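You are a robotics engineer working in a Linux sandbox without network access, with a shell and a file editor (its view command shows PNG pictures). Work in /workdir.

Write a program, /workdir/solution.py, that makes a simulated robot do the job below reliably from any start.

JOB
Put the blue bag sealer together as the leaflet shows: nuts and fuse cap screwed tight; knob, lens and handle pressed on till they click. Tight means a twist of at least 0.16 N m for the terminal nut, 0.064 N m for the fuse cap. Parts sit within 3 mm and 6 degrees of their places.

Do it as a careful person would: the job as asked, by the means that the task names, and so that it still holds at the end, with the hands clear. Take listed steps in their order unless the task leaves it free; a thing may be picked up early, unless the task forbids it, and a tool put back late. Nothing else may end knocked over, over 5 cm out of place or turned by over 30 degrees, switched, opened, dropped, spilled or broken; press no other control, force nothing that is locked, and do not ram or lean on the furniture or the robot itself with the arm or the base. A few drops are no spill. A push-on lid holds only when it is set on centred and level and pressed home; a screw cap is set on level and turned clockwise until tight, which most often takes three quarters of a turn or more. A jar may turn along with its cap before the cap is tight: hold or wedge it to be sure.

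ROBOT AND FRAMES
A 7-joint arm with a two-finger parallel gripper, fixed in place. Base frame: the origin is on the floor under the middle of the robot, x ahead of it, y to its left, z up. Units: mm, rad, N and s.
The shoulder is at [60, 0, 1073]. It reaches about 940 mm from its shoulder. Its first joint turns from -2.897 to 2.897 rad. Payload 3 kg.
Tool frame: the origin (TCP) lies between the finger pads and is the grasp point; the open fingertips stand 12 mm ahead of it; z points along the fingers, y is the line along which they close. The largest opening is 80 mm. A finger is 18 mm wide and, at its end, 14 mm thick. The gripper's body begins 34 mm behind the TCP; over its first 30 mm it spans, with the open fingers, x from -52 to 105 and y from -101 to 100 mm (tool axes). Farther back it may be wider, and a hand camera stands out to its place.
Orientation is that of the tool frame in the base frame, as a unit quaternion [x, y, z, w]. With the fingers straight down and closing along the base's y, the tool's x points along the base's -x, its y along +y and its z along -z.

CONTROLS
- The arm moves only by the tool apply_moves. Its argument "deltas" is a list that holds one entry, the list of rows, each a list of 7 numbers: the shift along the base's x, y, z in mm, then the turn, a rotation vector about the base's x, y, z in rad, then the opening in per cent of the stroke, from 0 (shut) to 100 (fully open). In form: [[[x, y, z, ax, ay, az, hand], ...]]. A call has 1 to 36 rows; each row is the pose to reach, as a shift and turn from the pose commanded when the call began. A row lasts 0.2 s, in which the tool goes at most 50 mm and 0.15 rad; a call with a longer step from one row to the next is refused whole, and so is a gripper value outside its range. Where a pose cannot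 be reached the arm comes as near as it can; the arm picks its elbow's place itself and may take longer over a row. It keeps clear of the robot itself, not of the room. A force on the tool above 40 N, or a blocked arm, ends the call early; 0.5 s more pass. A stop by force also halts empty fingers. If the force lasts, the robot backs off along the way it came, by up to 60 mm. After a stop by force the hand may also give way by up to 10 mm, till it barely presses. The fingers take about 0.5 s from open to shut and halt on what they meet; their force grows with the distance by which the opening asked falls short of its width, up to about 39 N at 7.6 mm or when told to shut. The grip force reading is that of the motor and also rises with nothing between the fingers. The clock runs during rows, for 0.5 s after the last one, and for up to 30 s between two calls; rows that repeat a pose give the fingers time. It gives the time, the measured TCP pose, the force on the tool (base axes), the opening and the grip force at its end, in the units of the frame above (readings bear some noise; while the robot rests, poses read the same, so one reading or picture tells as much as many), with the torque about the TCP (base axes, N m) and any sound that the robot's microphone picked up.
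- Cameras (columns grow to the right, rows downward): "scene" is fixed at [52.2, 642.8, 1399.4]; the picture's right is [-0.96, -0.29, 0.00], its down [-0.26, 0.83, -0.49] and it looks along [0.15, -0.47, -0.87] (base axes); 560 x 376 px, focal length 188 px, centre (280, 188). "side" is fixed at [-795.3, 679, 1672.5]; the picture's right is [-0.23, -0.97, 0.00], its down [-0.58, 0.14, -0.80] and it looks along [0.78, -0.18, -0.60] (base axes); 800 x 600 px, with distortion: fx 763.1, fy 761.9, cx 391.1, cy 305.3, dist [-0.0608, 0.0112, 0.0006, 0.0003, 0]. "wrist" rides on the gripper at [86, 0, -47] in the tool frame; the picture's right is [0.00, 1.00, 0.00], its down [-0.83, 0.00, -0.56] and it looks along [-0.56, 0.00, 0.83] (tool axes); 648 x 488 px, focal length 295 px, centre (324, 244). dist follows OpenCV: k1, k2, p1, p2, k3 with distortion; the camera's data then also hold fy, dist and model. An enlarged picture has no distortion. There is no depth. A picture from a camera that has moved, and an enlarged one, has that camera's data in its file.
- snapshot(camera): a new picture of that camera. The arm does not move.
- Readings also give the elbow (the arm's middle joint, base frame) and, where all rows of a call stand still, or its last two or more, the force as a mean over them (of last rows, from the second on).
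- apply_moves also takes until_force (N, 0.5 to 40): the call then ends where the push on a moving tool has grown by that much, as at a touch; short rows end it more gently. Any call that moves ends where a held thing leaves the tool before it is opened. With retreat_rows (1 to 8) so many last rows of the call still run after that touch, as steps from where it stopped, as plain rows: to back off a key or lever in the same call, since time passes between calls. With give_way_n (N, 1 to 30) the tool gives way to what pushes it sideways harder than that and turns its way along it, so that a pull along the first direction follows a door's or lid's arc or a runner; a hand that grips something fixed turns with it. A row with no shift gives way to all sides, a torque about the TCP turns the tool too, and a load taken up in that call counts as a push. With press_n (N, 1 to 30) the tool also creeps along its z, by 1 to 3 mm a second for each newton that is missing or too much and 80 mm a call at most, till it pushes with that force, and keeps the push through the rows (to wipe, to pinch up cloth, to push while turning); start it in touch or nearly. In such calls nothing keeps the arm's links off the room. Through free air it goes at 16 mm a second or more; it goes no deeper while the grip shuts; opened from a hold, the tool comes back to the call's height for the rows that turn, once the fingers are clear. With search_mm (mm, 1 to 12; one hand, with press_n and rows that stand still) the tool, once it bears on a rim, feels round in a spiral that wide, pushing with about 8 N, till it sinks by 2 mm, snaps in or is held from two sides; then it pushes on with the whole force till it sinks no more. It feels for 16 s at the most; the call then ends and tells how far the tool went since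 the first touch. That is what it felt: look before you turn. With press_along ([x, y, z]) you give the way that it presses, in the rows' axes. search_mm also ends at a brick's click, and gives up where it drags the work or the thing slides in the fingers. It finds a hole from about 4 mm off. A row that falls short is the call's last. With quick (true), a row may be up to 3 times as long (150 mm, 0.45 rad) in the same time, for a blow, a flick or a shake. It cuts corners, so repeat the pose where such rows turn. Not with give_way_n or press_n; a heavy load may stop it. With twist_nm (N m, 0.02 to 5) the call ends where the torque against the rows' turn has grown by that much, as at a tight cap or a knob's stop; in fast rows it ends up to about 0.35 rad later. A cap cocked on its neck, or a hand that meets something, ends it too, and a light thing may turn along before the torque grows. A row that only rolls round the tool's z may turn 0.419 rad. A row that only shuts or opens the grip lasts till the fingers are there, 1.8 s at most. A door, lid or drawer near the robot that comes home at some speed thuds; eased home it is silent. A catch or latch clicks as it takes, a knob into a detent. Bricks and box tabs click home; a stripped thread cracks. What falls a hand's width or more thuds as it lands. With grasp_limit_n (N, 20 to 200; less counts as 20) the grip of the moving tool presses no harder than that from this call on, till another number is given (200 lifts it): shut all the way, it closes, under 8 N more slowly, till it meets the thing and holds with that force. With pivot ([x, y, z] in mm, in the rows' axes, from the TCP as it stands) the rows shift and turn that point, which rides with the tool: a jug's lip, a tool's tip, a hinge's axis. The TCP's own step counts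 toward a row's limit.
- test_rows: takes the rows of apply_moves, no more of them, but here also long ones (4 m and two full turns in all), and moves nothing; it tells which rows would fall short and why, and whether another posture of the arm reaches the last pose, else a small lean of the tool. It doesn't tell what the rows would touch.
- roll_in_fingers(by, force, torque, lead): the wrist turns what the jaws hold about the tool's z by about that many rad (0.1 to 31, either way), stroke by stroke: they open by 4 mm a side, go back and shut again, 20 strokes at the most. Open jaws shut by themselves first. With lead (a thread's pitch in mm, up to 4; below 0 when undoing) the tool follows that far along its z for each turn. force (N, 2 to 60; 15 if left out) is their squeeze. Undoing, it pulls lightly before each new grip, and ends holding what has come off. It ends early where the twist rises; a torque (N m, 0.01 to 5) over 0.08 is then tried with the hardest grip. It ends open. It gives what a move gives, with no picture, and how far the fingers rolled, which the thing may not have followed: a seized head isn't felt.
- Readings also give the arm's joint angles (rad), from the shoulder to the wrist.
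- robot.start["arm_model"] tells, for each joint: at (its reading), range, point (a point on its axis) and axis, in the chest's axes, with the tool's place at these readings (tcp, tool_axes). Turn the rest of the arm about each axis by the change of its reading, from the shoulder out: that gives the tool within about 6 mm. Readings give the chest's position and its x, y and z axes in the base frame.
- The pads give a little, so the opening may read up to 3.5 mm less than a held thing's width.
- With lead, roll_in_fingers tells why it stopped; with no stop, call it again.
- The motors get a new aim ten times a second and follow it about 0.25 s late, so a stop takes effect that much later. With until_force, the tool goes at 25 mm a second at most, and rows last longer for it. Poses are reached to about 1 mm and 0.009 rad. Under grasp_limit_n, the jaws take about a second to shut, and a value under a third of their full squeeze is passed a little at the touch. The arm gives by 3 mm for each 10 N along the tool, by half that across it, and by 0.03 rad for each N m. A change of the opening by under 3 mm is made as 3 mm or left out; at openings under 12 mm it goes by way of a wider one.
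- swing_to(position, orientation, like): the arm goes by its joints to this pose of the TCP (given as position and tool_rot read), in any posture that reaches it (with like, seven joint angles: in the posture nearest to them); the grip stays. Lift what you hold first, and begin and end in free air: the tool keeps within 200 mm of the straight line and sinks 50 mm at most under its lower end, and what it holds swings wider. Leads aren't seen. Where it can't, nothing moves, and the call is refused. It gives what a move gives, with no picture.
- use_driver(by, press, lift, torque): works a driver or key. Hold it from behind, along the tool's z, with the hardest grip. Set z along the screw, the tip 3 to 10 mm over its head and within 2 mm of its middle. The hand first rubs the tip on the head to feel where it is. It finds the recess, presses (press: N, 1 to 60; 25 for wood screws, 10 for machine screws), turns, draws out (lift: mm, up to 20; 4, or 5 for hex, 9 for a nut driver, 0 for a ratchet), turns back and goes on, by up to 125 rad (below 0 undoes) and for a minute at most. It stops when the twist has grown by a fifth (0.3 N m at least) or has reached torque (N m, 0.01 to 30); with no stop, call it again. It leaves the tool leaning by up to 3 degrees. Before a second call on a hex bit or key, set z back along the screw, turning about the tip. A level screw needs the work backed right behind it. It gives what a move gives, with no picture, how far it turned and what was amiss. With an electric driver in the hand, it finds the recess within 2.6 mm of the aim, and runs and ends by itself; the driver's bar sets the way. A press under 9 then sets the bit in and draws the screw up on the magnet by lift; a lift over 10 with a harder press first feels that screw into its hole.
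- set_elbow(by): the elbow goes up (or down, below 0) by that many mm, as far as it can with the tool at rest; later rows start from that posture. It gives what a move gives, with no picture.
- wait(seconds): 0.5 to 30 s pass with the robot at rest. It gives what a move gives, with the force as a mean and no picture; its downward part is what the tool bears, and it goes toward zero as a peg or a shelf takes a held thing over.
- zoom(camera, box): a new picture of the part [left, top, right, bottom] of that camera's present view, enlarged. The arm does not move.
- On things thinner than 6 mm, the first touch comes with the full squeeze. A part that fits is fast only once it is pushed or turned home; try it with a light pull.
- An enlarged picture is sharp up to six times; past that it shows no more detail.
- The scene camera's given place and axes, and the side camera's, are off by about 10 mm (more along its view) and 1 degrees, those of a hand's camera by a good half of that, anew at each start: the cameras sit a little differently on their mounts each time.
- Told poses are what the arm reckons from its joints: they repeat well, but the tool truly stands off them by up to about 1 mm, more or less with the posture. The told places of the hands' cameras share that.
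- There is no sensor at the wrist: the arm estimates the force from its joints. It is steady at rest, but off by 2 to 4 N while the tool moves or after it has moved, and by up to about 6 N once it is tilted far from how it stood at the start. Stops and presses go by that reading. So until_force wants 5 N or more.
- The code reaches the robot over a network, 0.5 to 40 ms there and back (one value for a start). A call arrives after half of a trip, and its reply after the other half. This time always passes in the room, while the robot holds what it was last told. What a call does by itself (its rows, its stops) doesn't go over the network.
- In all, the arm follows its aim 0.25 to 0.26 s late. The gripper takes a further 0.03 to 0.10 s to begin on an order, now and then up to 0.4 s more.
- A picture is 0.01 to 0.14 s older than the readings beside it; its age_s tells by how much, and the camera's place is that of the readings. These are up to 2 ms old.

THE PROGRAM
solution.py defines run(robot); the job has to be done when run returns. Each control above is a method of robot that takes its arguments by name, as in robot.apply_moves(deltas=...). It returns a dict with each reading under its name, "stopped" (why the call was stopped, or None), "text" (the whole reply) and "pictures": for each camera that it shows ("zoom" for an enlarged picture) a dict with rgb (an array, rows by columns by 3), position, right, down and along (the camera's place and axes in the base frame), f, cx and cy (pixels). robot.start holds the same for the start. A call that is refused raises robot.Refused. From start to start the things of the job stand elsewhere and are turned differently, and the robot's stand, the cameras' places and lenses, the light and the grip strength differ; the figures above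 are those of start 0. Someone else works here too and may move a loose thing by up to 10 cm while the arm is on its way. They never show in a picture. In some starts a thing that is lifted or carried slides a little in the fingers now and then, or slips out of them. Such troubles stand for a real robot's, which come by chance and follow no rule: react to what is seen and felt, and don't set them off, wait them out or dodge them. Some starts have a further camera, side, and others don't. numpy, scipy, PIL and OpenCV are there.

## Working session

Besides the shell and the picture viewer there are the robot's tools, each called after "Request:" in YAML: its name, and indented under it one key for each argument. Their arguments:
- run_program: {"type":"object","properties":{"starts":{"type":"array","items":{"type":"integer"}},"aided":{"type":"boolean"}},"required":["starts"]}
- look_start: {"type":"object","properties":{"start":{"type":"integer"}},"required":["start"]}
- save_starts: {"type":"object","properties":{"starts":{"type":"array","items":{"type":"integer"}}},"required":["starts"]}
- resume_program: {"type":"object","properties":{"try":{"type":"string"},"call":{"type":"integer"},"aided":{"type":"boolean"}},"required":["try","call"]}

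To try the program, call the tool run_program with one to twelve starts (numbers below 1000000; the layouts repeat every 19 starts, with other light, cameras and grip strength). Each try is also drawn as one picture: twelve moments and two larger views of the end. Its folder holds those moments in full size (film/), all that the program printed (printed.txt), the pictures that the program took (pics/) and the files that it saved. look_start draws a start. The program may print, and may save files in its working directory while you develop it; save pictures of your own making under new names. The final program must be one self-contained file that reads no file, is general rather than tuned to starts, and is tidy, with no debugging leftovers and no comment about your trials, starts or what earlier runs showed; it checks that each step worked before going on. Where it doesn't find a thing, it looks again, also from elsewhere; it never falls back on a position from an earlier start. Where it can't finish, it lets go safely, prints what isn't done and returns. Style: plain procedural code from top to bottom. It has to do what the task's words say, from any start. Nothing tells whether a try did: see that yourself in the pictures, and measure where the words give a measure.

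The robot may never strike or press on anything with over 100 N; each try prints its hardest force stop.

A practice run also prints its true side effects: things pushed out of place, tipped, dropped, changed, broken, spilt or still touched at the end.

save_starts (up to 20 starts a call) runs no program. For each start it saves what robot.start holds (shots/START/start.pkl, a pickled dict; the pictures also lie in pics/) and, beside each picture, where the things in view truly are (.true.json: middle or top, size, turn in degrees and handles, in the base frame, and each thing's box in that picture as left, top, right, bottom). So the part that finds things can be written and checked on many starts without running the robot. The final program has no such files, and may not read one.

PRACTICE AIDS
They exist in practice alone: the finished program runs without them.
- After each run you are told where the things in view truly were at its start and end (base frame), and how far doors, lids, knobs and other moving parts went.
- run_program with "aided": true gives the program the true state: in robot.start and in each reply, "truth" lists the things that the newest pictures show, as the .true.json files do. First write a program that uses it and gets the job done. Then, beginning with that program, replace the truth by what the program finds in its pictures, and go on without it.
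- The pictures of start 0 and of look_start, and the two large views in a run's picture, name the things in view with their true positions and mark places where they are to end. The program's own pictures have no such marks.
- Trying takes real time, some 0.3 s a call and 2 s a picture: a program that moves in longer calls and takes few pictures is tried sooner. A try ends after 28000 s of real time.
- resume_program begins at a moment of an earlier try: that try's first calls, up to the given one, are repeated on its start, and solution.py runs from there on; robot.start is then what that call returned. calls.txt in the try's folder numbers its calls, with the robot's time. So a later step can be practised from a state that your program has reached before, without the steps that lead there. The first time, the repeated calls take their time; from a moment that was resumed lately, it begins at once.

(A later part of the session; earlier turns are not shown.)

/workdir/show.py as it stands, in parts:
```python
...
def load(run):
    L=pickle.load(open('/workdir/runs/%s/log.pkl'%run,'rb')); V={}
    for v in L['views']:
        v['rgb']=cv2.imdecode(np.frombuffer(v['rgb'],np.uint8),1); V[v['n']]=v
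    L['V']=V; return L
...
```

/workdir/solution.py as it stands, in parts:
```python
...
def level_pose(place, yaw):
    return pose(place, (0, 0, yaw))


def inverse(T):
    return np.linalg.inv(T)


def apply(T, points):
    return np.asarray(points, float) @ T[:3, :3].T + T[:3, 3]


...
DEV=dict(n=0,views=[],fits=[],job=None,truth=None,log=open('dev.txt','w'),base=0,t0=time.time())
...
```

View /workdir/runs/045_start158/film.png

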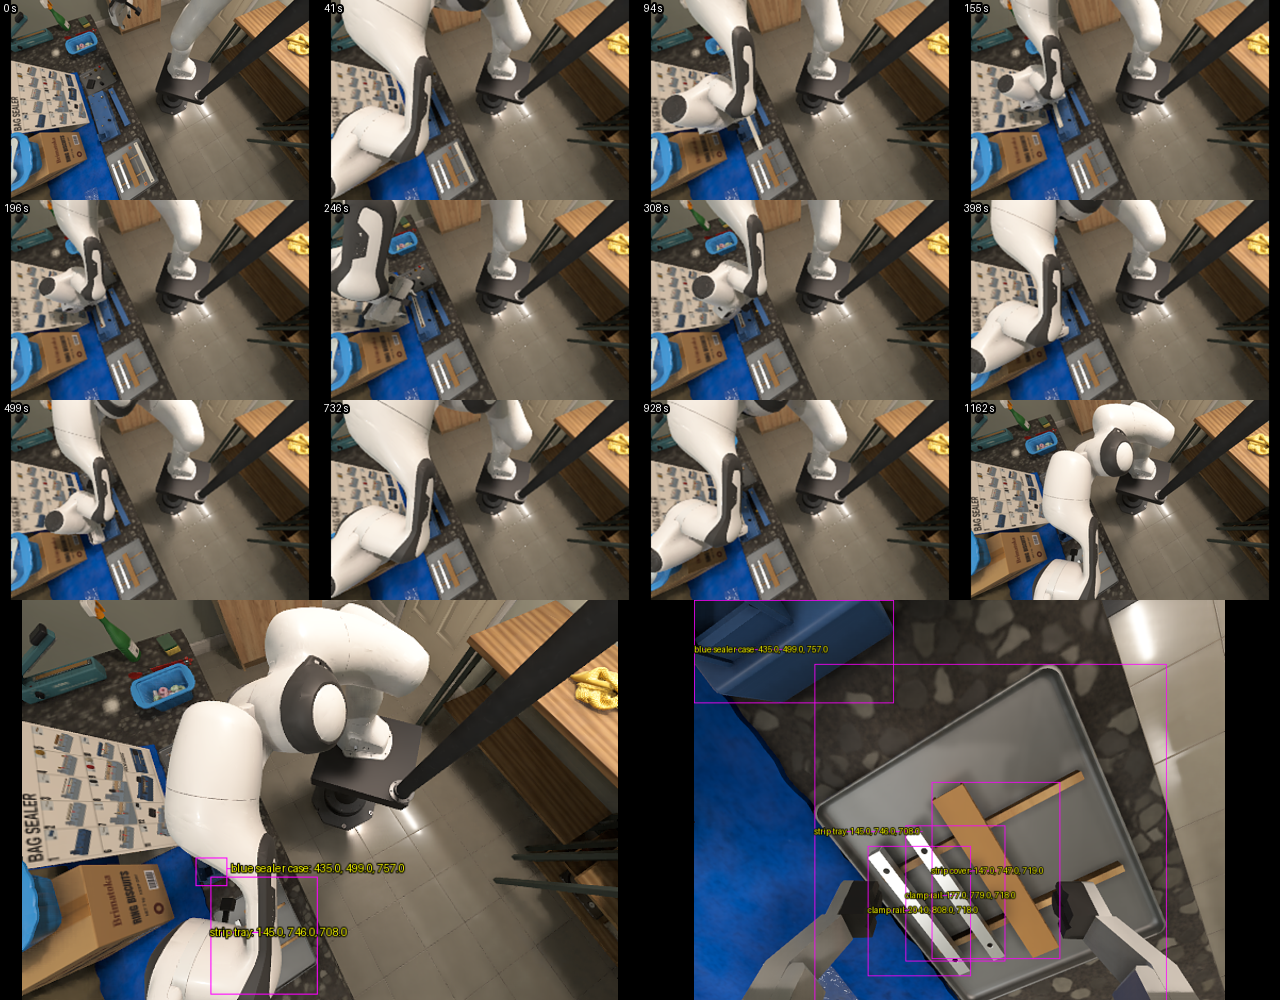

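```bash
cd /workdir && grep -n "def backdrop_points" -A32 src/*.py | cut -d- -f3- | head -60; sed -n 1,135p src/34_finding.py; sed -n 374,384p runs/045_start158/calls.txt | cut -c1-200
```

```text
src/32_calib.py:50:def backdrop_points(marks):
    """Points all over the leaflet that leans behind the case and the things beside it, from marks in the case's frame."""
    x, y, z = marks[((marks > (0, 70, 20)) & (marks < (430, 350, 300))).all(axis=1)].T
    usual = np.array([80.0, 0.0, 0.58])
    plane = least_squares(lambda p: np.r_[p[0] + p[1] * x + p[2] * z - y, (p - usual) * (0.01, 20, 20)],
                          usual, loss="soft_l1", f_scale=2.0).x
    x, z = grid_of(np.arange(0, 450, 8), np.arange(24, 260, 4)).T
    return np.vstack([np.c_[x, plane[0] + plane[1] * x + plane[2] * z, z],
                      grid_of(np.arange(-200, 0, 8), [160], np.arange(0, 220, 8)),
                      grid_of(np.arange(-220, 0, 8), [135], [230, 250])])


def counter_matches(views, frame, low, high):
    """Marks on the counter that two views share: the views' numbers and the rays in each camera's frame."""
    plans = [plan_view(view, frame, low, high, 1.0) for view in views]
    plans = [(texture_of(rgb), cv2.erode(shown.astype(np.uint8), np.ones((25, 25)))) for rgb, shown in plans]
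    matches = []
    for i, (image_a, shown_a) in enumerate(plans):
        for j, (image_b, shown_b) in enumerate(plans[:i]):
            here = cv2.goodFeaturesToTrack(cv2.GaussianBlur(image_a, (0, 0), 1.5), 1000, 0.004, 10,
                                           mask=shown_a & shown_b, blockSize=9)
            if here is None:
                continue
            there = cv2.calcOpticalFlowPyrLK(image_a, image_b, here, None, winSize=(25, 25), maxLevel=2)[0]
            back = cv2.calcOpticalFlowPyrLK(image_b, image_a, there, None, winSize=(25, 25), maxLevel=2)[0]
            for a, b, c in zip(here[:, 0], there[:, 0], back[:, 0]):
                if np.linalg.norm(c - a) > 0.3 or np.linalg.norm(b - a) > 40:
                    continue
                patches = cv2.getRectSubPix(image_a, (25, 25), a), cv2.getRectSubPix(image_b, (25, 25), b)
                if cv2.matchTemplate(*patches, cv2.TM_CCOEFF_NORMED)[0, 0] > 0.85:
                    rays = [apply(inverse(views[k]["camera"]) @ frame, (*(spot + low), 0)) for k, spot in ((i, a), (j, b))]
                    matches.append([i, j, *rays[0], *rays[1]])
    return np.array(matches).reshape(-1, 8)


# ---------------------------------------------------------------- finding a thing in pictures

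PLAN_CELL = 1.5


def likeness(colours, name):
    middle, spread = COLOURS[FACES[name][0]]
    return np.exp(-0.5 * (((colours - np.float32(middle)) / np.float32(spread)) ** 2).sum(axis=-1))


def face_mask(name, turn):
    """The thing's top face drawn on a grid of plan cells round its origin, and that grid."""
    patches = FACES[name][2]
    reach = int(max(np.hypot(abs(x) + a, abs(y) + b) for x, y, a, b, _ in patches) / PLAN_CELL) + 3
    grid = np.dstack(np.meshgrid(*[np.arange(-reach, reach + 1) * PLAN_CELL] * 2))
    turned = grid @ level_pose((0, 0, 0), turn)[:2, :2]
    outside = [np.linalg.norm(np.maximum(np.abs(turned - (x, y)) - (a - corner, b - corner), 0), axis=2) - corner
               for x, y, a, b, corner in patches]
    return np.clip(0.5 - np.min(outside, axis=0) / PLAN_CELL, 0, 1).astype(np.float32), grid


def face_size(name):
    return max(np.hypot(abs(x) + a, abs(y) + b) for x, y, a, b, _ in FACES[name][2])


def likely_poses(name, views, frame, area, turn_range, count):
    """Level poses on the frame's x-y plane where both the colour and the outline of the top face show."""
    total, weight = 0.0, 1e-3
    for view in views:
        plans = [plan_view(view, frame @ pose((0, 0, FACES[name][1])), *area, PLAN_CELL, layer)
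                 for layer in ("colours", "tones")]
        shown = plans[0][1][..., None].astype(np.float32)
        total = total + shown * np.dstack([likeness(plans[0][0], name), edge_field(plans[1][0], 1.2)])
        weight = weight + shown
    layers = cv2.split(total / weight)
    step = min(0.3, 6.0 / face_size(name))
    limit = min(turn_range, PERIODS[name] / 2, np.pi / 2) if name != "pin" else 0.0
    turns = np.linspace(-limit, limit, 2 * int(np.ceil(limit / step)) + 1)
    scores = []
    for turn in turns:
        mask = face_mask(name, turn)[0]
        dy, dx = np.gradient(cv2.GaussianBlur(mask, (0, 0), 0.7))
        rim = (dx ** 2 + dy ** 2).sum()
        colour, straight, slanted = (cv2.filter2D(layer, -1, kernel, borderType=cv2.BORDER_CONSTANT) for layer, kernel
                                     in zip(layers, (mask / mask.sum(), (dx ** 2 - dy ** 2) / rim, 2 * dx * dy / rim)))
        scores.append(colour * np.maximum(straight + slanted, 0))
    best, chosen, poses = np.max(scores, axis=0), np.argmax(scores, axis=0), []
    for _ in range(count):
        _, score, _, (column, row) = cv2.minMaxLoc(best)
        if score < 0.01:
            break
        poses.append(frame @ level_pose((*(area[0] + PLAN_CELL * np.array([column, row])), 0), turns[chosen[row, column]]))
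        cv2.circle(best, (column, row), int(12 / PLAN_CELL), 0, -1)
    return poses


def inner_points(name, count):
    """About so many points inside the thing, where it has its colour."""
    mask, grid = face_mask(name, 0.0)
    points = grid[mask > 0.99]
    points = points[np.random.default_rng(0).permutation(len(points))[:count]]
    return np.c_[points, np.full(len(points), 0.7 * FACES[name][1])]


def colour_share(name, T, views):
    """How well the thing has its colour, in the view that shows this best; glare on metal counts for some."""
    points, shares = apply(T, inner_points(name, 300)), [0.0]
    for view in views:
        pixels = project(view, points)
        shown = in_picture(view, pixels) & (sample(view["free"], pixels) > 254)
        if shown.mean() > 0.25:
            glare = (sample(view["rgb"], pixels[shown])[:, 0] > 240) * (name in ("element", "nut"))
            shares.append(float(np.maximum(likeness(sample(view["colours"], pixels[shown]), name), 0.2 * glare).mean()))
    return max(shares)


def facing(views, T, count):
    """The views that have the thing nearest to their middle."""
    def off_axis(view):
        local = apply(inverse(view["camera"]), T[:3, 3])
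        return np.arctan2(np.linalg.norm(local[:2]), local[2])
    return sorted(views, key=off_axis)[:count]


def flipped(name, T):
    return T @ pose(2 * MIDDLES[name], (np.pi, 0, 0))


def righted(name, T):
    """The same pose, told with the thing's upright as near to the vertical as its symmetry allows."""
    if name in REVERSIBLE and T[2, 2] < -0.3:
        T = flipped(name, T)
    if name == "pin":
        return T @ pose(turn=(0, np.arctan2(T[2, 0], T[2, 2]), 0))
    if not PERIODS[name] and abs(T[2, 2]) < 0.999:
        return T @ pose(turn=(0, 0, np.arctan2(T[2, 1], T[2, 0])))
    return T


def telling_turns(name):
    """For each of the thing's axes, whether a turn about it shows."""
    return np.array([True, name != "pin", PERIODS[name] > 0])


def pin_down(name, guess, views, span=(6, 6, 4), turn_range=0.03, screens=()):
    """The pose of a thing that lies near the guess, and how sure that is (0 to 1).
    One view tells little about height, and the trays' rims tell nothing; there it is left as it is."""
    plumb, rise = np.abs(guess[2, :3]), len(views) > 1 and name not in ("tray", "rack")
    slack = np.where(plumb > 0.9, 0.03, 0.001) if plumb.max() > 0.9998 else np.full(3, 0.05)
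    count = int(np.ceil(turn_range * np.abs(BODIES[name]).max() / 3)) * telling_turns(name)[plumb.argmax()]
    turns = np.outer(np.arange(-count, count + 1) * turn_range / max(count, 1), UP)
    frame = level_pose(guess[:3, 3], yaw_of(guess))
    T = scan(SHAPES[name], guess, views, np.multiply(span, (1, 1, rise)), 2.0, turns, screens, frame)
    T, share = fit(SHAPES[name], T, views, (*np.where(plumb > 0.9, 3 * rise, 3), *slack * telling_turns(name)),
                   screens=screens, ends=6.0 if name in LONG else 0.0)
    return righted(name, T), share * min(1.0, colour_share(name, T, views) / 0.2)


def find(name, views, frame, area, turn_range, doubts=()):
    """The best pose for the thing on the frame's x-y plane, and how sure that is.
    Each doubt is a place and the amount by which a find there counts less."""
    best = (None, 0.0)
    for guess in likely_poses(name, views, frame, area, turn_range, 5 + len(doubts) // 2):
        if name == "pin":
            found = [pin_down(name, guess, facing(views, guess, 3), (4, 4, 4), turn_range)]
        else:
            flips = (0, np.pi) if PERIODS[name] > np.pi else (0,)
            found = [pin_down(name, guess @ pose(turn=(0, 0, flip)), facing(views, guess, 3),
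                              turn_range=min(0.15, 3 / face_size(name))) for flip in flips]
        for T, sure in found:
            sure -= sum(doubt for place, doubt in doubts if np.linalg.norm(T[:2, 3] - place[:2]) < 12)
            best = (T, sure) if sure > best[1] else best
    return best
374 1039.4 s apply_moves
375 1039.4 s snapshot
376 1047.2 s apply_moves
377 1047.2 s snapshot
378 1049.3 s apply_moves
379 1049.3 s snapshot
380 1051.9 s apply_moves
381 1051.9 s snapshot
382 1061.0 s apply_moves
383 1061.0 s snapshot
384 1063.6 s apply_moves
```

```bash
cd /workdir && cat > /tmp/w.py <<'E'
import pickle,glob,numpy as np,sys
exec(open('solution.py').read().split('# ======== DEV')[0])
np.set_printoptions(suppress=True,linewidth=200,precision=0)
for d in sorted(glob.glob('runs/045_start*')):
    L=pickle.load(open(d+'/log.pkl','rb')); C=L['job']['counter']
    W=np.array([apply(inverse(C)@v['tool'],(0,0,-207)) for v in L['views']]); n=[v['n'] for v in L['views']]
    big=[(n[i],W[i].round().tolist()) for i in range(len(W)) if W[i,1]>60 and W[i,2]<500]
    print(d,len(W),len(big),big[:7])
E
./py /tmp/w.py
```

```text
runs/045_start157 221 9 [(628, [147.0, 75.0, 321.0]), (632, [277.0, 103.0, 317.0]), (634, [213.0, 70.0, 374.0]), (636, [214.0, 67.0, 286.0]), (638, [187.0, 77.0, 452.0]), (642, [253.0, 100.0, 448.0]), (644, [151.0, 75.0, 333.0])]
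runs/045_start158 166 8 [(182, [-13.0, 70.0, 427.0]), (188, [-13.0, 70.0, 427.0]), (341, [-9.0, 70.0, 418.0]), (347, [-9.0, 70.0, 418.0]), (369, [204.0, 74.0, 371.0]), (377, [-294.0, 82.0, 388.0]), (379, [-106.0, 99.0, 434.0])]
runs/045_start159 234 1 [(762, [223.0, 64.0, 390.0])]
runs/045_start160 182 2 [(489, [118.0, 66.0, 346.0]), (493, [235.0, 99.0, 344.0])]
runs/045_start161 218 2 [(710, [31.0, 77.0, 397.0]), (714, [160.0, 103.0, 393.0])]
runs/045_start162 215 2 [(630, [144.0, 62.0, 447.0]), (658, [304.0, 67.0, 336.0])]
runs/045_start163 238 4 [(337, [-325.0, 74.0, 370.0]), (339, [-326.0, 74.0, 281.0]), (344, [-327.0, 75.0, 380.0]), (785, [278.0, 65.0, 343.0])]
runs/045_start164 118 0 []
runs/045_start165 225 36 [(277, [-314.0, 94.0, 417.0]), (281, [-196.0, 114.0, 432.0]), (290, [-311.0, 68.0, 270.0]), (508, [-226.0, 85.0, 453.0]), (512, [-95.0, 107.0, 435.0]), (514, [-239.0, 84.0, 436.0]), (518, [-107.0, 105.0, 433.0])]
runs/045_start166 225 14 [(274, [-89.0, 74.0, 456.0]), (276, [-150.0, 84.0, 460.0]), (278, [-149.0, 78.0, 383.0]), (280, [-129.0, 116.0, 478.0]), (282, [-207.0, 84.0, 479.0]), (284, [-199.0, 86.0, 479.0]), (294, [-77.0, 90.0, 479.0])]
runs/045_start167 181 9 [(371, [234.0, 75.0, 368.0]), (373, [234.0, 74.0, 279.0]), (378, [235.0, 75.0, 253.0]), (386, [153.0, 70.0, 456.0]), (390, [213.0, 81.0, 454.0]), (392, [135.0, 95.0, 333.0]), (394, [198.0, 63.0, 341.0])]
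runs/045_start168 197 1 [(662, [285.0, 63.0, 356.0])]
```

```bash
cd /workdir && grep -n "DROP" runs/045_start164/dev.txt; awk '/DROP terminal/{f=1} f' runs/045_start164/dev.txt | cut -c1-200 | grep -v "held#\|case#" | head -70
```

```text
59:  !! DROP terminal nut by the hinge at [124.  -51.6  96.6] call 90
  !! DROP terminal nut by the hinge at [124.  -51.6  96.6] call 90
== state d3 after call 90 t 163.8 real 329
  !! LOOK_FOR terminal nut by the hinge
   hunt [95, 97, 99] [124.1 -51.7   0. ] 70 -> 0.73 [167.2 -65.9  12.4] [-3142     0     0] slant 3.14 26.3s
   hunt [101, 103, 105] [167.2 -65.9   5.9] 14 -> 0.72 [167.3 -65.7  -2.6] [0 0 0] slant 0.01 27.0s
  found [167.3 -65.7  -2.6] [0 0 0]
   TRUE terminal nut [339.4 -45.1   9.5] yaw 52 tilt 0 [ 4. 17.]
   TRUE terminal nut [167.8 -66.3   5.6] yaw 74 tilt 180 [ 0. 13.]
   choice [-0.  -1.8 19.4] direct cost 80 lean/roll -0.16 0.00 pitch -0.17 head 1.57 swing 0.0 gap -1.9 low 3.1 56.7s
   look#107 True 0.59 0.59 0.59 [ 0.   0.2 -0. ] [0 0 0] at [167.4 -65.6  -2.6] [0 0 0]
   choice [-0.  -1.8 19.4] direct cost 81 lean/roll -0.16 0.00 pitch -0.17 head 1.57 swing 0.0 gap -1.9 low 3.1 40.9s
   look#109 True 0.46 0.46 0.34 [ 0.1  0.7 -1.8] [0 0 0] at [167.4 -64.8  -4.5] [0 0 0]
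  !! SHOVE False [167.4 -64.8  -4.5] [167.4 -64.8  -4.5]
  grip True w 22.0 force 31.0 at [167.4 -66.3  14.3 heading 1.57 wrist -0.65
   transport True [-75.1  10.9 116.8] 4.4s
  set_on True [-0.  -0.3 -0.5]
   seat#127 3.4 0.62 0.62 0.72 0.70 [-0.4  0.5 -3.3] [ 0 -4  0]
   seat#129 2.5 0.63 0.63 0.78 0.77 [-0.4 -0.  -2.5] [ 1 -3  0]
  INSPECT nut True 0.62 0.62 0.72 0.70 0.63 0.63 0.78 0.77 [-0.4 -0.  -2.5] [ 1 -3  0]
   TRUE terminal nut [339.7 -45.8  10. ] yaw 52 tilt 0 [ 4. 17.]
   TRUE terminal nut [-75.2  12.7  75.3] yaw 74 tilt 179 [70. 83.]
   choice [ 0.  -0.  17.5] direct cost 4 lean/roll -0.00 0.00 pitch -0.00 head 2.36 swing 0.0 gap 3.1 low 71.9 0.7s
   look#131 True 0.90 0.90 0.90 [0.  0.3 0. ] [0 0 0] at [-75.3  12.3  66.5] [ 1 -3  0]
   choice [-0.  -0.  17.5] direct cost 4 lean/roll -0.00 0.00 pitch -0.01 head 1.57 swing 0.0 gap 3.2 low 72.0 1.6s
   look#133 True 0.80 0.80 0.72 [ 0.1  0.  -0.4] [0 0 0] at [-75.2  12.3  66.2] [ 1 -3  0]
  grip True w 22.0 force 30.9 at [-75.1  12.2  83.1 heading 1.57 wrist -1.03
  #137 roll_ {'by': 15.707963267948966, 'force': 20, 'torque': 0.19, 'lead': 1.0} [-74.7  11.5  81.8] F [-1.3, 0.2, 0.8] w 35.3 | fingers rolled: 15.708 strokes: 7
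   seat#139 2.7 0.61 0.61 0.70 0.70 [-0.2 -0.6 -2.6] [ 5 -2  0]
  #141 roll_ {'by': 15.707963267948966, 'force': 20, 'torque': 0.19, 'lead': 1.0} [-75.7  11.2  85.8] F [-0.4, 0.4, 1.5] w 34.2 | fingers rolled: 15.708 strokes: 7
   seat#143 2.6 0.63 0.63 0.74 0.76 [-0.1 -0.8 -2.4] [ 6 -1  0]
  #145 roll_ {'by': 15.707963267948966, 'force': 20, 'torque': 0.19, 'lead': 1.0} [-74.5  11.4  84.4] F [-1.4, -0.2, 0.0] w 34.6 | fingers rolled: 15.708 strokes: 7
   seat#147 2.4 0.62 0.62 0.65 0.63 [ 0.2  0.2 -2.3] [ 6 -2  0]
  #149 roll_ {'by': 15.707963267948966, 'force': 20, 'torque': 0.19, 'lead': 1.0} [-75.5  11.7  85.8] F [0.2, -0.1, 0.5] w 34.2 | fingers rolled: 15.708 strokes: 7
   seat#151 2.5 0.61 0.61 0.74 0.76 [-0.3 -0.7 -2.3] [5 0 0]
  #153 roll_ {'by': 15.707963267948966, 'force': 20, 'torque': 0.19, 'lead': 1.0} [-74.9  11.8  84.5] F [-0.7, -1.2, 0.3] w 34.6 | fingers rolled: 15.708 strokes: 7
   seat#155 2.3 0.63 0.63 0.67 0.63 [-0.3  0.1 -2.3] [ 6 -1  0]
  #157 roll_ {'by': 15.707963267948966, 'force': 20, 'torque': 0.19, 'lead': 1.0} [-74.8  11.3  84.7] F [-0.5, 0.8, 1.1] w 34.6 | fingers rolled: 15.708 strokes: 7
   seat#159 2.7 0.62 0.62 0.68 0.67 [ 0.1 -0.6 -2.5] [6 2 0]
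  #161 roll_ {'by': 15.707963267948966, 'force': 20, 'torque': 0.19, 'lead': 1.0} [-74.9  10.9  84.6] F [-2.4, -0.3, -0.5] w 34.6 | fingers rolled: 15.708 strokes: 7
   seat#163 2.5 0.63 0.63 0.67 0.69 [ 0.4 -0.2 -2.4] [5 0 0]
   seat#169 3.2 0.61 0.61 0.70 0.72 [ 0.4  0.3 -3.1] [ 0 -2  0]
   seat#171 2.7 0.65 0.65 0.79 0.79 [ 0.4  0.1 -2.6] [ 2 -2  0]
  INSPECT nut False 0.61 0.61 0.70 0.72 0.65 0.65 0.79 0.79 [ 0.4  0.1 -2.6] [ 2 -2  0]
   TRUE terminal nut [339.6 -46.   10.2] yaw 52 tilt 0 [ 4. 17.]
   TRUE terminal nut [-74.5  11.9  75.4] yaw -110 tilt 179 [70. 83.]
   choice [ 0.  -0.  17.5] direct cost 4 lean/roll -0.00 0.00 pitch -0.01 head 2.36 swing 0.0 gap 3.1 low 71.8 1.7s
   look#173 True 0.90 0.90 0.90 [-0.4 -0.1  0. ] [0 0 0] at [-75.   12.   66.4] [ 2 -2  0]
   choice [ 0.  -0.  17.5] direct cost 4 lean/roll -0.00 0.00 pitch -0.01 head 2.36 swing 0.0 gap 3.1 low 71.8 1.7s
   look#175 True 0.86 0.86 0.83 [ 0.2 -0.   0.4] [0 0 0] at [-74.8  12.   66.8] [ 2 -2  0]
  grip True w 21.6 force 31.1 at [-75.2  11.3  83.9 heading 2.35 wrist -0.25
  #179 roll_ {'by': 15.707963267948966, 'force': 20, 'torque': 0.19, 'lead': 1.0} [-74.6  11.   84.2] F [-0.7, 0.1, 0.9] w 34.6 | fingers rolled: 15.708 strokes: 7
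   seat#181 2.6 0.60 0.60 0.69 0.66 [ 0.2 -0.9 -2.3] [5 4 0]
  #183 roll_ {'by': 15.707963267948966, 'force': 20, 'torque': 0.19, 'lead': 1.0} [-74.7  10.4  84.6] F [0.9, 0.2, 1.7] w 35.6 | fingers rolled: 15.708 strokes: 7
   seat#185 2.6 0.62 0.62 0.70 0.68 [ 0.2 -0.8 -2.5] [5 1 0]
  #187 roll_ {'by': 15.707963267948966, 'force': 20, 'torque': 0.19, 'lead': 1.0} [-75.1  11.6  84. ] F [-1.6, -0.3, 0.9] w 34.6 | fingers rolled: 15.708 strokes: 7
   seat#189 2.6 0.62 0.62 0.68 0.66 [ 0.1 -0.7 -2.4] [ 5 -1  0]
  #191 roll_ {'by': 15.707963267948966, 'force': 20, 'torque': 0.19, 'lead': 1.0} [-74.4  11.9  84.3] F [-0.3, 0.4, -0.8] w 34.6 | fingers rolled: 15.708 strokes: 7
   seat#193 2.4 0.65 0.65 0.70 0.72 [ 0.6  0.  -2.2] [5 1 0]
  #195 roll_ {'by': 15.707963267948966, 'force': 20, 'torque': 0.19, 'lead': 1.0} [-74.4  10.8  83.9] F [0.0, 1.2, -0.2] w 34.6 | fingers rolled: 15.708 strokes: 7
   seat#197 2.6 0.65 0.65 0.71 0.73 [ 0.3 -0.8 -2.4] [6 2 0]
  #199 roll_ {'by': 15.707963267948966, 'force': 20, 'torque': 0.19, 'lead': 1.0} [-74.6  11.3  84.3] F [-1.1, -0.6, 0.5] w 34.6 | fingers rolled: 15.708 strokes: 7
   seat#201 2.6 0.64 0.64 0.68 0.70 [ 0.2 -0.5 -2.5] [5 0 0]
  #203 roll_ {'by': 15.707963267948966, 'force': 20, 'torque': 0.19, 'lead': 1.0} [-74.9  12.5  85.1] F [-0.2, 1.2, 1.3] w 34.6 | fingers rolled: 15.708 strokes: 7
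   seat#205 2.5 0.63 0.63 0.68 0.68 [ 0.3 -0.2 -2.4] [5 0 0]
   seat#211 3.3 0.65 0.65 0.75 0.76 [ 0.3  0.5 -3.3] [ 1 -2  0]
   seat#213 2.8 0.63 0.63 0.79 0.79 [ 0.2  0.1 -2.7] [ 2 -1  0]
  INSPECT nut False 0.65 0.65 0.75 0.76 0.63 0.63 0.79 0.79 [ 0.2  0.1 -2.7] [ 2 -1  0]
   TRUE terminal nut [339.6 -46.5  10.2] yaw 52 tilt 0 [ 4. 17.]
   TRUE terminal nut [-74.4  12.1  75.4] yaw 70 tilt 179 [70. 83.]
   choice [ 0.  -0.  17.5] direct cost 4 lean/roll -0.00 0.00 pitch -0.01 head 2.36 swing 0.0 gap 3.0 low 71.7 2.2s
```

```bash
cd /workdir && cat > /tmp/w.py <<'E'
import pickle,glob,numpy as np,sys
exec(open('solution.py').read().split('# ======== DEV')[0])
np.set_printoptions(suppress=True,linewidth=200,precision=0)
L=pickle.load(open('runs/045_start158/log.pkl','rb')); C=L['job']['counter']
for v in L['views']:
    b=[(t['name'],apply(inverse(C),t['centre']).round().tolist(),t['size'],t['foot_top_z']) for t in v['truth'] or [] if 'basin' in t['name']]
    if b or 368<v['n']<386: print(v['n'],apply(inverse(C)@v['tool'],(0,0,0)),apply(inverse(C)@v['tool'],(0,0,-207)),b)
for s in range(19):
    import json
    out=set()
    for f in glob.glob('shots/%d/**/*.true.json'%s,recursive=True):
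        J=json.load(open(f)); J=J if isinstance(J,list) else J.get('things',J)
        case=[t for t in J if t['name']=='blue sealer case']
        for t in J:
            if case and ('basin' in t['name'] or 'box' in t['name']):
                F=level_pose((*case[0]['centre'][:2],702),np.radians(case[0]['yaw']))
                out.add((t['name'],tuple(apply(inverse(F),t['centre']).round().tolist()),tuple(t['size']),round(t['yaw']-case[0]['yaw'])))
    print(s,sorted(out))
E
./py /tmp/w.py; grep -n '"nut"' src/30_shapes.py
```

```text
369 [154.  24. 176.] [204.  74. 371.] []
371 [-391.  -40.  140.] [-392.  -39.  347.] []
373 [-405.  -33.  141.] [-410.  -14.  347.] []
375 [-389.   -9.  138.] [-339.   41.  333.] []
377 [-312.   16.  193.] [-294.   82.  388.] []
379 [-102.   78.  228.] [-106.   99.  434.] []
381 [-86. 102. 277.] [-36. 152. 471.] []
383 [-338.  -96.  192.] [-319.  -60.  395.] []
385 [-366.  -93.  194.] [-391.  -48.  394.] []
0 []
1 []
2 []
3 []
4 []
5 []
6 []
7 []
8 []
9 []
10 []
11 []
12 []
13 []
14 []
15 []
16 []
17 []
18 []
84:    "nut": rod((0, 0, 3), 11.55, 10) + ring((0, 0, 13), 3.3) + rod((0, 0, 0), 7, 3) + ring((0, 0, 0), 3.3),
107:           "tray": np.pi, "rack": np.pi, "nut": 0, "fuse": 0, "cap": 0, "knob": 0, "lens": 0}
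127:    "nut": ("brass", 13, [(0, 0, 11.5, 11.5, 11.5)]),
```

```bash
cd /workdir && for f in runs/04[1-5]_start*/dev.txt runs/029_start*/dev.txt; do awk -v f=$f '/^## /{p=$0} /set_on/{ if (p ~ /nut/) print $NF, $(NF-1), $2, f}' $f; done 2>/dev/null | tr -d ']' | awk '{v=$1; if (v !~ /^-?[0-9]/ || $2 ~ /True/) v=$2; print v, $NF}' | sort -n | awk '{a[NR]=$0} END{for(i=1;i<=6;i++)print a[i]; print "..."; for(i=NR-3;i<=NR;i++)print a[i]; print NR}'; awk '/DROP fuse at/{f=1} f' runs/045_start162/dev.txt | cut -c1-200 | grep -v "held#\|case#" | head -40
```

```text
-0.5 runs/045_start164/dev.txt
True runs/029_start112/dev.txt
True runs/029_start116/dev.txt
True runs/029_start118/dev.txt
True runs/041_start127/dev.txt
True runs/041_start128/dev.txt
...
6.5 runs/042_start138/dev.txt
6.5 runs/042_start141/dev.txt
6.6 runs/044_start153/dev.txt
6.8 runs/029_start113/dev.txt
86
  !! DROP fuse at [120.8 -78.   77.2] call 326
== state d8 after call 326 t 895.9 real 866
  !! LOOK_FOR fuse
   hunt [331, 333, 335] [120.9 -77.9   0. ] 70 -> 0.75 [ 99.6 -76.    3.3] [-2192   -63 -2192] slant 1.57 29.4s
   hunt [337, 339, 341] [115.5 -75.1   3.3] 12 -> 0.65 [ 99.4 -75.7   2.9] [-2198   -50 -2198] slant 1.57 29.9s
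  found [ 99.4 -75.7   2.9] [-2198   -50 -2198]
   TRUE ceramic fuse [115.8 -74.6   3. ] yaw 93 tilt 90 [0. 7.]
   choice [12.1  0.  32.1] direct cost 162 lean/roll 1.04 -0.00 pitch -0.53 head -3.10 swing -0.5 gap -24.0 low 0.3 14.4s
   look#343 True 0.64 0.64 0.64 [0.  0.6 0.4] [-15   0   0] at [ 99.9 -76.2   2.9] [-2206   -34 -2206]
   choice [12.1  0.  32.1] direct cost 159 lean/roll 1.04 -0.00 pitch -0.53 head -3.11 swing -0.5 gap -22.7 low 0.3 12.2s
   look#345 True 0.61 0.61 0.62 [-0.3  0.3 -0.3] [27  0  0] at [ 99.6 -76.5   2.7] [-2192   -63 -2192]
  !! SHOVE False [ 99.6 -76.5   2.7] [ 99.6 -76.5   2.7]
  #347 apply {'until_force': 8.0} [144.6 -73.7  75. ] F [-0.5, 0.2, 1.8] w 15.8 | stopped in row 4: touch
  #348 apply {'until_force': 8.0} [144.6 -73.5  75. ] F [-1.0, -0.2, 2.2] w 15.8 | stopped in row 2: touch
  grip False w 79.8 force 0.1 at [155.2 -73.6 116.8 heading -3.08 wrist 1.08
   choice [12.7  0.  29. ] direct cost 167 lean/roll 1.04 -0.00 pitch -0.53 head -3.08 swing -0.5 gap -25.4 low 0.7 10.4s
   look#353 True 0.61 0.61 0.63 [ 0.  -0.1  0.3] [8 0 0] at [ 99.9 -76.4   2.7] [-2188   -72 -2188]
   choice [12.7  0.  29. ] direct cost 168 lean/roll 1.04 -0.00 pitch -0.53 head -3.08 swing -0.5 gap -25.9 low 0.7 10.6s
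   look#355 True 0.65 0.65 0.70 [-0.2 -0.2 -0.5] [-14   0   0] at [ 99.4 -76.3   2.5] [-2195   -56 -2195]
  !! SHOVE False [ 99.4 -76.3   2.5] [ 99.4 -76.3   2.5]
  #357 apply {'until_force': 8.0} [137.7 -74.5  59.3] F [-2.5, -0.4, 3.1] w 15.7 | stopped in row 7: touch
  #358 apply {'until_force': 8.0} [137.7 -74.5  59.4] F [-2.3, -0.1, 2.1] w 15.8 | stopped in row 2: touch
  #359 apply {} [139.1 -75.7  60.2] F [-3.1, -2.2, 3.5] w 23.4 | stopped in row 1: the force on the tool passed its limit at 40 N (the readings are from after the stop); the commanded pose is now the 
  grip False w 80.0 force 0.1 at [149.2 -75.9 100.9 heading -3.09 wrist 1.06
   choice [12.7  0.  29. ] direct cost 167 lean/roll 1.04 -0.00 pitch -0.53 head -3.09 swing -0.5 gap -25.3 low 0.5 10.6s
   look#363 True 0.58 0.58 0.57 [0.  0.1 0.7] [-5  0  0] at [100.1 -76.4   2.5] [-2198   -51 -2198]
   choice [12.7  0.  29. ] direct cost 166 lean/roll 1.04 -0.00 pitch -0.53 head -3.10 swing -0.5 gap -24.9 low 0.5 8.1s
   look#365 True 0.61 0.61 0.64 [-0.1 -0.1 -0.2] [4 0 0] at [ 99.8 -76.3   2.4] [-2196   -55 -2196]
  !! SHOVE False [ 99.8 -76.3   2.4] [ 99.8 -76.3   2.4]
  #367 apply {'until_force': 8.0} [138.1 -74.1  57.8] F [-1.2, -0.9, 2.9] w 15.8 | stopped in row 7: touch
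  #368 apply {'until_force': 8.0} [138.2 -74.3  57.5] F [-0.7, -0.7, 2.5] w 15.8 | stopped in row 2: touch
  #369 apply {} [138.9 -75.4  59.2] F [-0.1, -1.0, 5.4] w 23.8 | stopped in row 1: the force on the tool passed its limit at 40 N (the readings are from after the stop); the commanded pose is now the 
  grip False w 80.0 force 0.0 at [149.2 -75.6  99.8 heading -3.10 wrist 1.05
   choice [12.7  0.  29. ] direct cost 167 lean/roll 1.04 -0.00 pitch -0.53 head -3.09 swing -0.5 gap -25.2 low 0.5 7.8s
   look#373 True 0.67 0.67 0.67 [ 0.   0.1 -0.2] [-22   0   0] at [ 99.7 -76.4   2.4] [-2207   -32 -2207]
   choice [12.7  0.  29. ] direct cost 164 lean/roll 1.04 -0.00 pitch -0.53 head -3.11 swing -0.5 gap -24.0 low 0.5 8.9s
   look#375 True 0.58 0.57 0.58 [ 0.4 -0.   0.1] [20  0  0] at [ 99.7 -76.4   2.8] [-2197   -53 -2197]
  !! SHOVE False [ 99.7 -76.4   2.8] [ 99.7 -76.4   2.8]
  #377 apply {'until_force': 8.0} [138.  -74.6  55.1] F [-0.4, -0.1, 0.8] w 15.8 | stopped in row 7: touch
  #378 apply {'until_force': 8.0} [137.3 -74.6  54.5] F [-2.9, -1.7, 3.2] w 15.5 | stopped in row 2: touch
```

```bash
cd /workdir && awk '/DROP fuse cap/{f=1} f' runs/045_start160/dev.txt | cut -c1-200 | grep -v "held#\|case#" | head -30;  awk '/DROP fuse cap/{f=1} f' runs/045_start165/dev.txt | cut -c1-200 | grep -v "held#\|case#" | head -30; sed -n 60,171p src/30_shapes.py
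```

```text
  !! DROP fuse cap at [ 32.8 -67.5  99.3] call 398
== state d9 after call 398 t 1049.3 real 1085
  !! LOOK_FOR fuse cap
   hunt [403, 405, 407] [ 32.7 -67.1   0. ] 70 -> 0.64 [ 48.  -73.9   1.3] [0 0 0] slant 0.00 26.4s
   hunt [409, 411, 413] [ 48.  -73.9  14.7] 14 -> 0.38 [ 47.9 -73.8   0.6] [0 0 0] slant 0.00 16.1s
   hunt [403, 405, 407] [ 32.7 -67.1   0. ] 170 -> 0.52 [ 48.  -73.9   1.3] [0 0 0] slant 0.00 41.1s
   hunt [415, 417, 419] [ 48.  -73.9  14.7] 14 -> 0.25 [ 47.9 -74.    0.8] [0 0 0] slant 0.00 21.5s
   hunt [403, 405, 407] [ 32.7 -67.1   0. ] 170 -> 0.45 [ -26.  -112.8   18.1] [-1136 -1223 -1163] slant 1.54 26.9s
   hunt [421, 423, 425] [-27.1 -99.4  18.4] 14 -> 0.40 [ -17.2 -113.7   41.5] [-1075 -1180 -1177] slant 1.48 20.3s
  spotted [('tray', (302, -61, 0, -0.04)), ('rack', (-341, -42, 0, 0.05)), ('stand', (360, -133, 4, -0.02)), ('cap', None), ('knob', (297, -74, 4, -0.0)), ('lens', (413, -176, 0, -0.0)), ('arm', (23, 
   hunt [429, 427, 431] [-480 -130    0] 170 -> 0.27 [-389.7 -185.1    6. ] [-1088 -1281 -1085] slant 1.57 31.5s
   hunt [427, 431, 429] [-240 -130    0] 170 -> 0.33 [-382.4 -170.8    7.4] [0 0 0] slant 0.00 44.8s
   hunt [433, 435, 437] [   0 -130    0] 170 -> 0.37 [-134.4 -200.6   13.9] [-1366 -1098 -1365] slant 1.57 43.3s
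   hunt [439, 441, 435] [ 240 -130    0] 170 -> 0.52 [ 274.7 -199.4    9.9] [-1209 -1208 -1207] slant 1.57 51.8s
   hunt [441, 439, 435] [ 480 -130    0] 170 -> 0.53 [432.7  16.   19.8] [   40 -1570    42] slant 1.57 38.6s
   hunt [429, 427, 431] [-480   80    0] 170 -> 0.35 [-511.1   69.8   10. ] [ -409 -1532  -406] slant 1.57 32.9s
   hunt [431, 427, 433] [-240   80    0] 170 -> 0.44 [-155.5   -8.7  125.5] [1787 -695 1786] slant 1.57 47.3s
   hunt [437, 433, 435] [ 0 80  0] 170 -> 0.38 [-15.8  59.3  70.2] [2092  -41 2302] slant 1.47 51.3s
   hunt [439, 437, 435] [240  80   0] 170 -> 0.23 [172.  -80.4  14.7] [-2216   -15 -2216] slant 1.57 49.5s
   hunt [441, 439, 435] [480  80   0] 170 -> 0.50 [432.7  17.5  16.8] [ -132 -1567  -130] slant 1.57 40.2s
   hunt [443, 445, 447] [419.2  15.3  19.8] 14 -> 0.09 [404.2  21.9  28.7] [2159 -129 2158] slant 1.57 34.0s
   hunt [449, 451, 453] [ 274.7 -186.     9.9] 14 -> 0.30 [ 269.8 -189.2   15. ] [ 1199 -1215  1197] slant 1.57 24.8s
   hunt [455, 457, 459] [419.4  19.8  16.8] 14 -> 0.08 [434.2  25.5  -2. ] [0 0 0] slant 0.00 24.8s
  spotted [('tray', (302, -61, 0, -0.04)), ('rack', (-341, -43, 0, 0.05)), ('stand', (360, -133, 3, -0.03)), ('cap', None), ('knob', (297, -73, 3, -0.0)), ('lens', (413, -175, -1, -0.0)), ('arm', (23,
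   hunt [473, 475, 471] [-480 -130    0] 170 -> 0.53 [-391.6 -185.6    8.8] [-1152 -1244 -1150] slant 1.57 36.5s
   hunt [475, 471, 473] [-240 -130    0] 170 -> 0.52 [-390.3 -184.5    9.1] [-1071 -1292 -1068] slant 1.57 44.3s
   hunt [469, 467, 465] [   0 -130    0] 170 -> 0.25 [ 48.1 -74.1   0. ] [0 0 0] slant 0.00 41.4s
   hunt [463, 461, 467] [ 240 -130    0] 170 -> 0.35 [ 370.2 -200.2    9.1] [-1397 -1075 -1396] slant 1.57 35.5s
   hunt [461, 463, 467] [ 480 -130    0] 170 -> 0.23 [ 534.6 -136.3    8.5] [-2194   -61 -2194] slant 1.57 37.9s
   hunt [473, 475, 471] [-480   80    0] 170 -> 0.25 [-546.6  -21.8   -0.4] [0 0 0] slant 0.00 31.5s
  !! DROP fuse cap at [  7.8 -45.  105.3] call 446
== state d9 after call 446 t 1087.2 real 1154
  !! LOOK_FOR fuse cap
   hunt [451, 453, 455] [  7.8 -44.7   0. ] 70 -> 0.52 [ 60.5 -99.4  12.3] [-1028 -1314 -1030] slant 1.57 30.6s
   hunt [457, 459, 461] [ 57.3 -86.4  12.3] 14 -> 0.43 [ 61. -99.  12.] [-1006 -1326 -1007] slant 1.57 24.0s
  found [ 61. -99.  12.] [-1006 -1326 -1007]
   TRUE fuse cap [ 57.3 -85.2  11.3] yaw 190 tilt 89 [-4. 26.]
   choice [ 7.  0. 15.] !! REGRASP cost 142 lean/roll 1.57 0.00 pitch 0.00 head -1.30 swing 0.0 gap -8.0 low 7.1 1.2s
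   look#464 True 0.37 0.37 0.37 [0.  0.1 1.1] [-20   0   0] at [ 60.8 -97.9  12. ] [-1021 -1318 -1022]
   choice [ 7.  0. 15.] !! REGRASP cost 142 lean/roll 1.57 0.00 pitch 0.00 head -1.32 swing 0.0 gap -8.0 low 7.1 1.9s
   look#466 False 0.42 0.42 0.61 [ 0. -0.  0.] [0 0 0] at [ 60.8 -97.9  12. ] [-1021 -1318 -1022]
  grip False w 79.9 force 0.1 at [ 57.8 -83.8  77.7 heading -1.31 wrist 2.68
  !! LOOK_FOR fuse cap
   hunt [468, 470, 472] [ 60.8 -97.9   0. ] 70 -> 0.38 [  78.8 -112.2   43.4] [-1334 -1124 -1334] slant 1.57 19.5s
   hunt [474, 476, 478] [ 81.1 -98.9  43.4] 14 -> 0.33 [ 69.1 -82.6  42.4] [ 1097 -1277  1098] slant 1.57 21.7s
   hunt [468, 470, 472] [ 60.8 -97.9   0. ] 170 -> 0.34 [ 59.2 -98.2   8.5] [ -945 -1151 -1134] slant 1.39 46.7s
   hunt [480, 482, 484] [ 56.6 -85.3  10.9] 14 -> 0.30 [ 49.7 -81.7  22.7] [ 1126 -1261  1126] slant 1.57 24.5s
   hunt [468, 470, 472] [ 60.8 -97.9   0. ] 170 -> 0.34 [ 59.2 -98.2   8.5] [ -945 -1151 -1134] slant 1.39 46.9s
   hunt [486, 488, 490] [ 56.6 -85.3  10.9] 14 -> 0.41 [  45.  -105.2   20.3] [-1358 -1148 -1314] slant 1.60 31.6s
  spotted [('tray', (318, -78, 0, -0.11)), ('rack', (-331, -63, 0, -0.09)), ('stand', (370, -154, 4, -0.12)), ('cap', None), ('knob', (335, -79, 3, 0.0)), ('lens', (392, -108, 4, -0.0)), ('arm', (17, 
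   hunt [504, 506, 502] [-480 -130    0] 170 -> 0.62 [-419.3 -193.1   13.8] [-1285 -1159 -1286] slant 1.57 35.7s
   hunt [506, 502, 504] [-240 -130    0] 170 -> 0.55 [-395.6 -197.7   10.5] [-1279 -1163 -1279] slant 1.57 52.1s
   hunt [500, 498, 496] [   0 -130    0] 170 -> 0.35 [ 60.6 -99.3  11.5] [-1047 -1305 -1048] slant 1.57 53.1s
   hunt [494, 492, 498] [ 240 -130    0] 170 -> 0.31 [ 344.5 -218.5   20.1] [-1264 -1173 -1265] slant 1.57 61.7s
   hunt [492, 494, 498] [ 480 -130    0] 170 -> 0.23 [ 557.2 -107.8    7.6] [2131 -187 2131] slant 1.57 46.6s
   hunt [504, 506, 502] [-480   80    0] 170 -> 0.31 [-519.2   53.1    6.3] [ -342 -1544  -344] slant 1.57 34.9s
   hunt [502, 506, 500] [-240   80    0] 170 -> 0.86 [-178.8   31.6   60. ] [-1306 -1144 -1307] slant 1.57 34.1s
   hunt [496, 500, 498] [ 0 80  0] 170 -> 1.00 [-162.9   62.6   72.6] [ 1146 -1249  1147] slant 1.57 30.7s
   hunt [494, 496, 498] [240  80   0] 170 -> 0.46 [319.9 -12.8  50.7] [ 1499 -1717   801] slant 2.16 33.2s
   hunt [492, 498, 494] [480  80   0] 170 -> 0.51 [640.5  66.2  15.9] [ -748 -1438  -750] slant 1.57 24.5s
    return (block((-149.8, -17.9, 0), (-126.2, 17.9, 35)) + block((-126.2, -18, 15), (150, 18, 35), 2.3)
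            + ring((HINGE_X, -17.9, 25), 3.6, 1) + ring((HINGE_X, 17.9, 25), 3.6, 1)
            + block((TAB_X - 12, -6, 35), (TAB_X + 12, 6, 43.7)) + block((TAB_X - 10.6, -4.6, 42), (TAB_X + 10.6, 4.6, 45))
            + solid_box((-57, -5.5, 0), (126, 5.5, 15)))


def pin_shape():
    return ring((0, -7.5, 0), 6.5, 1) + rod((0, -5.2, 0), 8, 12.7, 1) + rod((0, 7.5, 0), 3, 56, 1, bevel=(1.6, 3.7))


def tray_shape(half_length):
    shape = solid_box((-half_length, -115, 3), (half_length, 115, 4))
    for side in (-1, 1):
        shape += line((side * (half_length - 0.4), -105, RIM), (side * (half_length - 0.4), 105, RIM))
        shape += line((10 - half_length, side * 114.8, RIM), (half_length - 10, side * 114.8, RIM))
        shape += solid_box((side * (half_length - 1.5) - 1.5, -115, 4), (side * (half_length - 1.5) + 1.5, 115, RIM))
        shape += solid_box((-half_length, side * 113.5 - 1.5, 4), (half_length, side * 113.5 + 1.5, RIM))
    return shape


SHAPES = {
    "case": case_shape(),
    "bar": drilled_strip(240, 22, 8, 220, 7.2),
    "element": element_shape(),
    "nut": rod((0, 0, 3), 11.55, 10) + ring((0, 0, 13), 3.3) + rod((0, 0, 0), 7, 3) + ring((0, 0, 0), 3.3),
    "cover": cover_shape(),
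    "rail": drilled_strip(159.8, 13, 9, 120, 5.6),
    "fuse": rod((0, 0, 0), 3.1, 32, bevel=(0.5, 0.5)) + ring((0, 0, 26.3), 3.1) + ring((0, 0, 5.7), 3.1),
    "cap": rod((0, 0, 0), 11.65, 26.9, bevel=(1.15, 2.5)) + ring((0, 0, 0), 8.2),
    "knob": rod((0, 0, 0), 12.5, 17, bevel=(1.5, 5)) + ring((0, 0, 0), 3.4),
    "lens": rod((0, 0, 0), 8.5, 13.2, bevel=(1.0, 3.5)) + solid_rod((0, 0, 0), 5, 14.8) + ring((0, 0, 0), 4.4),
    "arm": arm_shape(),
    "pin": pin_shape(),
    "handle": block((-36.1, -23, 0), (36.1, 23, 14.2)) + block((-36.1, -23.2, 9), (36.1, 23.2, 19.4), 5),
    "tray": tray_shape(105),
    "rack": tray_shape(140) + solid_box((-54, -100, 4), (-46, 100, 12)) + solid_box((46, -100, 4), (54, 100, 12)),
    "stand": block((-9.7, -9.7, 0), (9.7, 9.7, 12.5), 0.8),
}

BODIES = {name: surface_points(shape) for name, shape in SHAPES.items()}
MIDDLES = {name: (body.min(axis=0) + body.max(axis=0)) / 2 for name, body in BODIES.items()}
REVERSIBLE = ("bar", "element", "rail", "fuse")
LONG = ("bar", "element", "cover", "rail", "arm")

# The turn about its upright after which a thing looks the same; 0 for round things.
PERIODS = {"case": 2 * np.pi, "arm": 2 * np.pi, "pin": 2 * np.pi, "stand": np.pi / 2,
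           "bar": np.pi, "element": np.pi, "cover": np.pi, "rail": np.pi, "handle": np.pi,
           "tray": np.pi, "rack": np.pi, "nut": 0, "fuse": 0, "cap": 0, "knob": 0, "lens": 0}

# Colours against the picture's grey, as the middle and spread of log green, log red/green and log blue/green.
COLOURS = {
    "blue": ((0.1, -0.35, 0.35), (0.8, 0.2, 0.17)),
    "pale": ((0.8, 0.0, 0.03), (0.5, 0.13, 0.17)),
    "steel": ((0.5, 0.0, 0.03), (0.9, 0.13, 0.17)),
    "grey": ((0.2, -0.03, 0.05), (0.5, 0.12, 0.12)),
    "black": ((-0.7, -0.03, 0.06), (0.5, 0.14, 0.14)),
    "tan": ((0.4, 0.24, -0.32), (0.7, 0.12, 0.14)),
    "copper": ((-0.2, 0.5, -0.48), (0.9, 0.16, 0.2)),
    "brass": ((0.2, 0.25, -1.0), (0.9, 0.18, 0.35)),
    "red": ((-0.8, 1.4, 0.0), (0.9, 0.5, 0.35)),
}

# What a thing shows from above: colour, height, and patches (x, y, half length, half width, corner radius).
FACES = {
    "case": ("blue", DECK, [(0, 0, 165, 52, 4)]),
    "bar": ("pale", 8, [(0, 0, 120, 11, 1)]),
    "element": ("copper", 1, [(-110, 0, 8, 8, 1), (110, 0, 8, 8, 1)]),
    "nut": ("brass", 13, [(0, 0, 11.5, 11.5, 11.5)]),
    "cover": ("tan", 9.7, [(0, 0, 95, 14, 1)]),
    "rail": ("pale", 9, [(0, 0, 80, 6.5, 1)]),
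    "fuse": ("steel", 32, [(0, 0, 3.1, 3.1, 3.1)]),
    "cap": ("black", 26, [(0, 0, 11.5, 11.5, 11.5)]),
    "knob": ("pale", 16, [(0, 0, 12, 12, 12)]),
    "lens": ("red", 11, [(0, 0, 8.5, 8.5, 8.5)]),
    "arm": ("blue", 35, [(0, 0, 150, 18, 2)]),
    "pin": ("black", 0, [(0, 0, 8, 7.5, 2)]),
    "handle": ("black", 16, [(0, 0, 36, 23, 2)]),
    "tray": ("grey", RIM, [(0, 0, 104.6, 114.8, 12)]),
    "rack": ("grey", RIM, [(0, 0, 139.6, 114.8, 12)]),
    "stand": ("tan", 12.5, [(0, 0, 9.7, 9.7, 1)]),
}


def pad_edges(width):
    shape = []
    for side in (-1, 1):
        inner, rear, joint, outer = (side * (width / 2 + depth) for depth in (1.5, 8.4, 9.33, 14.15))
        shape += line((9, joint, -5), (9, joint, 6)) + line((9, inner, -5.86), (9, joint, -5.86))
        shape += line((9, inner, 9.47), (9, outer, 9.47))
        shape += line((8, rear, -5.86), (-8, rear, -5.67)) + line((-9, inner, -5.67), (-9, rear, -5.67))
    return shape


def finger_shape(width):
    """The fingers and the front of the gripper's body."""
    shape = solid_box((-23, -101, -45), (23, 101, -34.5))
    for side in (-1, 1):
        for inner, outer, half, back, front in ((0.3, 14.5, 9.8, -7, 11.5), (5, 20, 11, -20, -6), (10, 30, 12, -45, -16)):
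            y = sorted((side * (width / 2 + inner), side * (width / 2 + outer)))
            shape += solid_box((-half, y[0], back), (half, y[1], front))
    return shape


def free_of_fingers(view):
    """A mask of the picture that leaves the fingers out."""
    mask = np.full(view["rgb"].shape[:2], 255, np.uint8)
    fingers, tool = view["screens"][0]
    for _, low, high in fingers:
        corners = grid_of(*np.c_[low - 2, high + 2])
        cv2.fillConvexPoly(mask, cv2.convexHull(project(view, apply(tool, corners)).astype(np.int32)), 0)
    return mask
```

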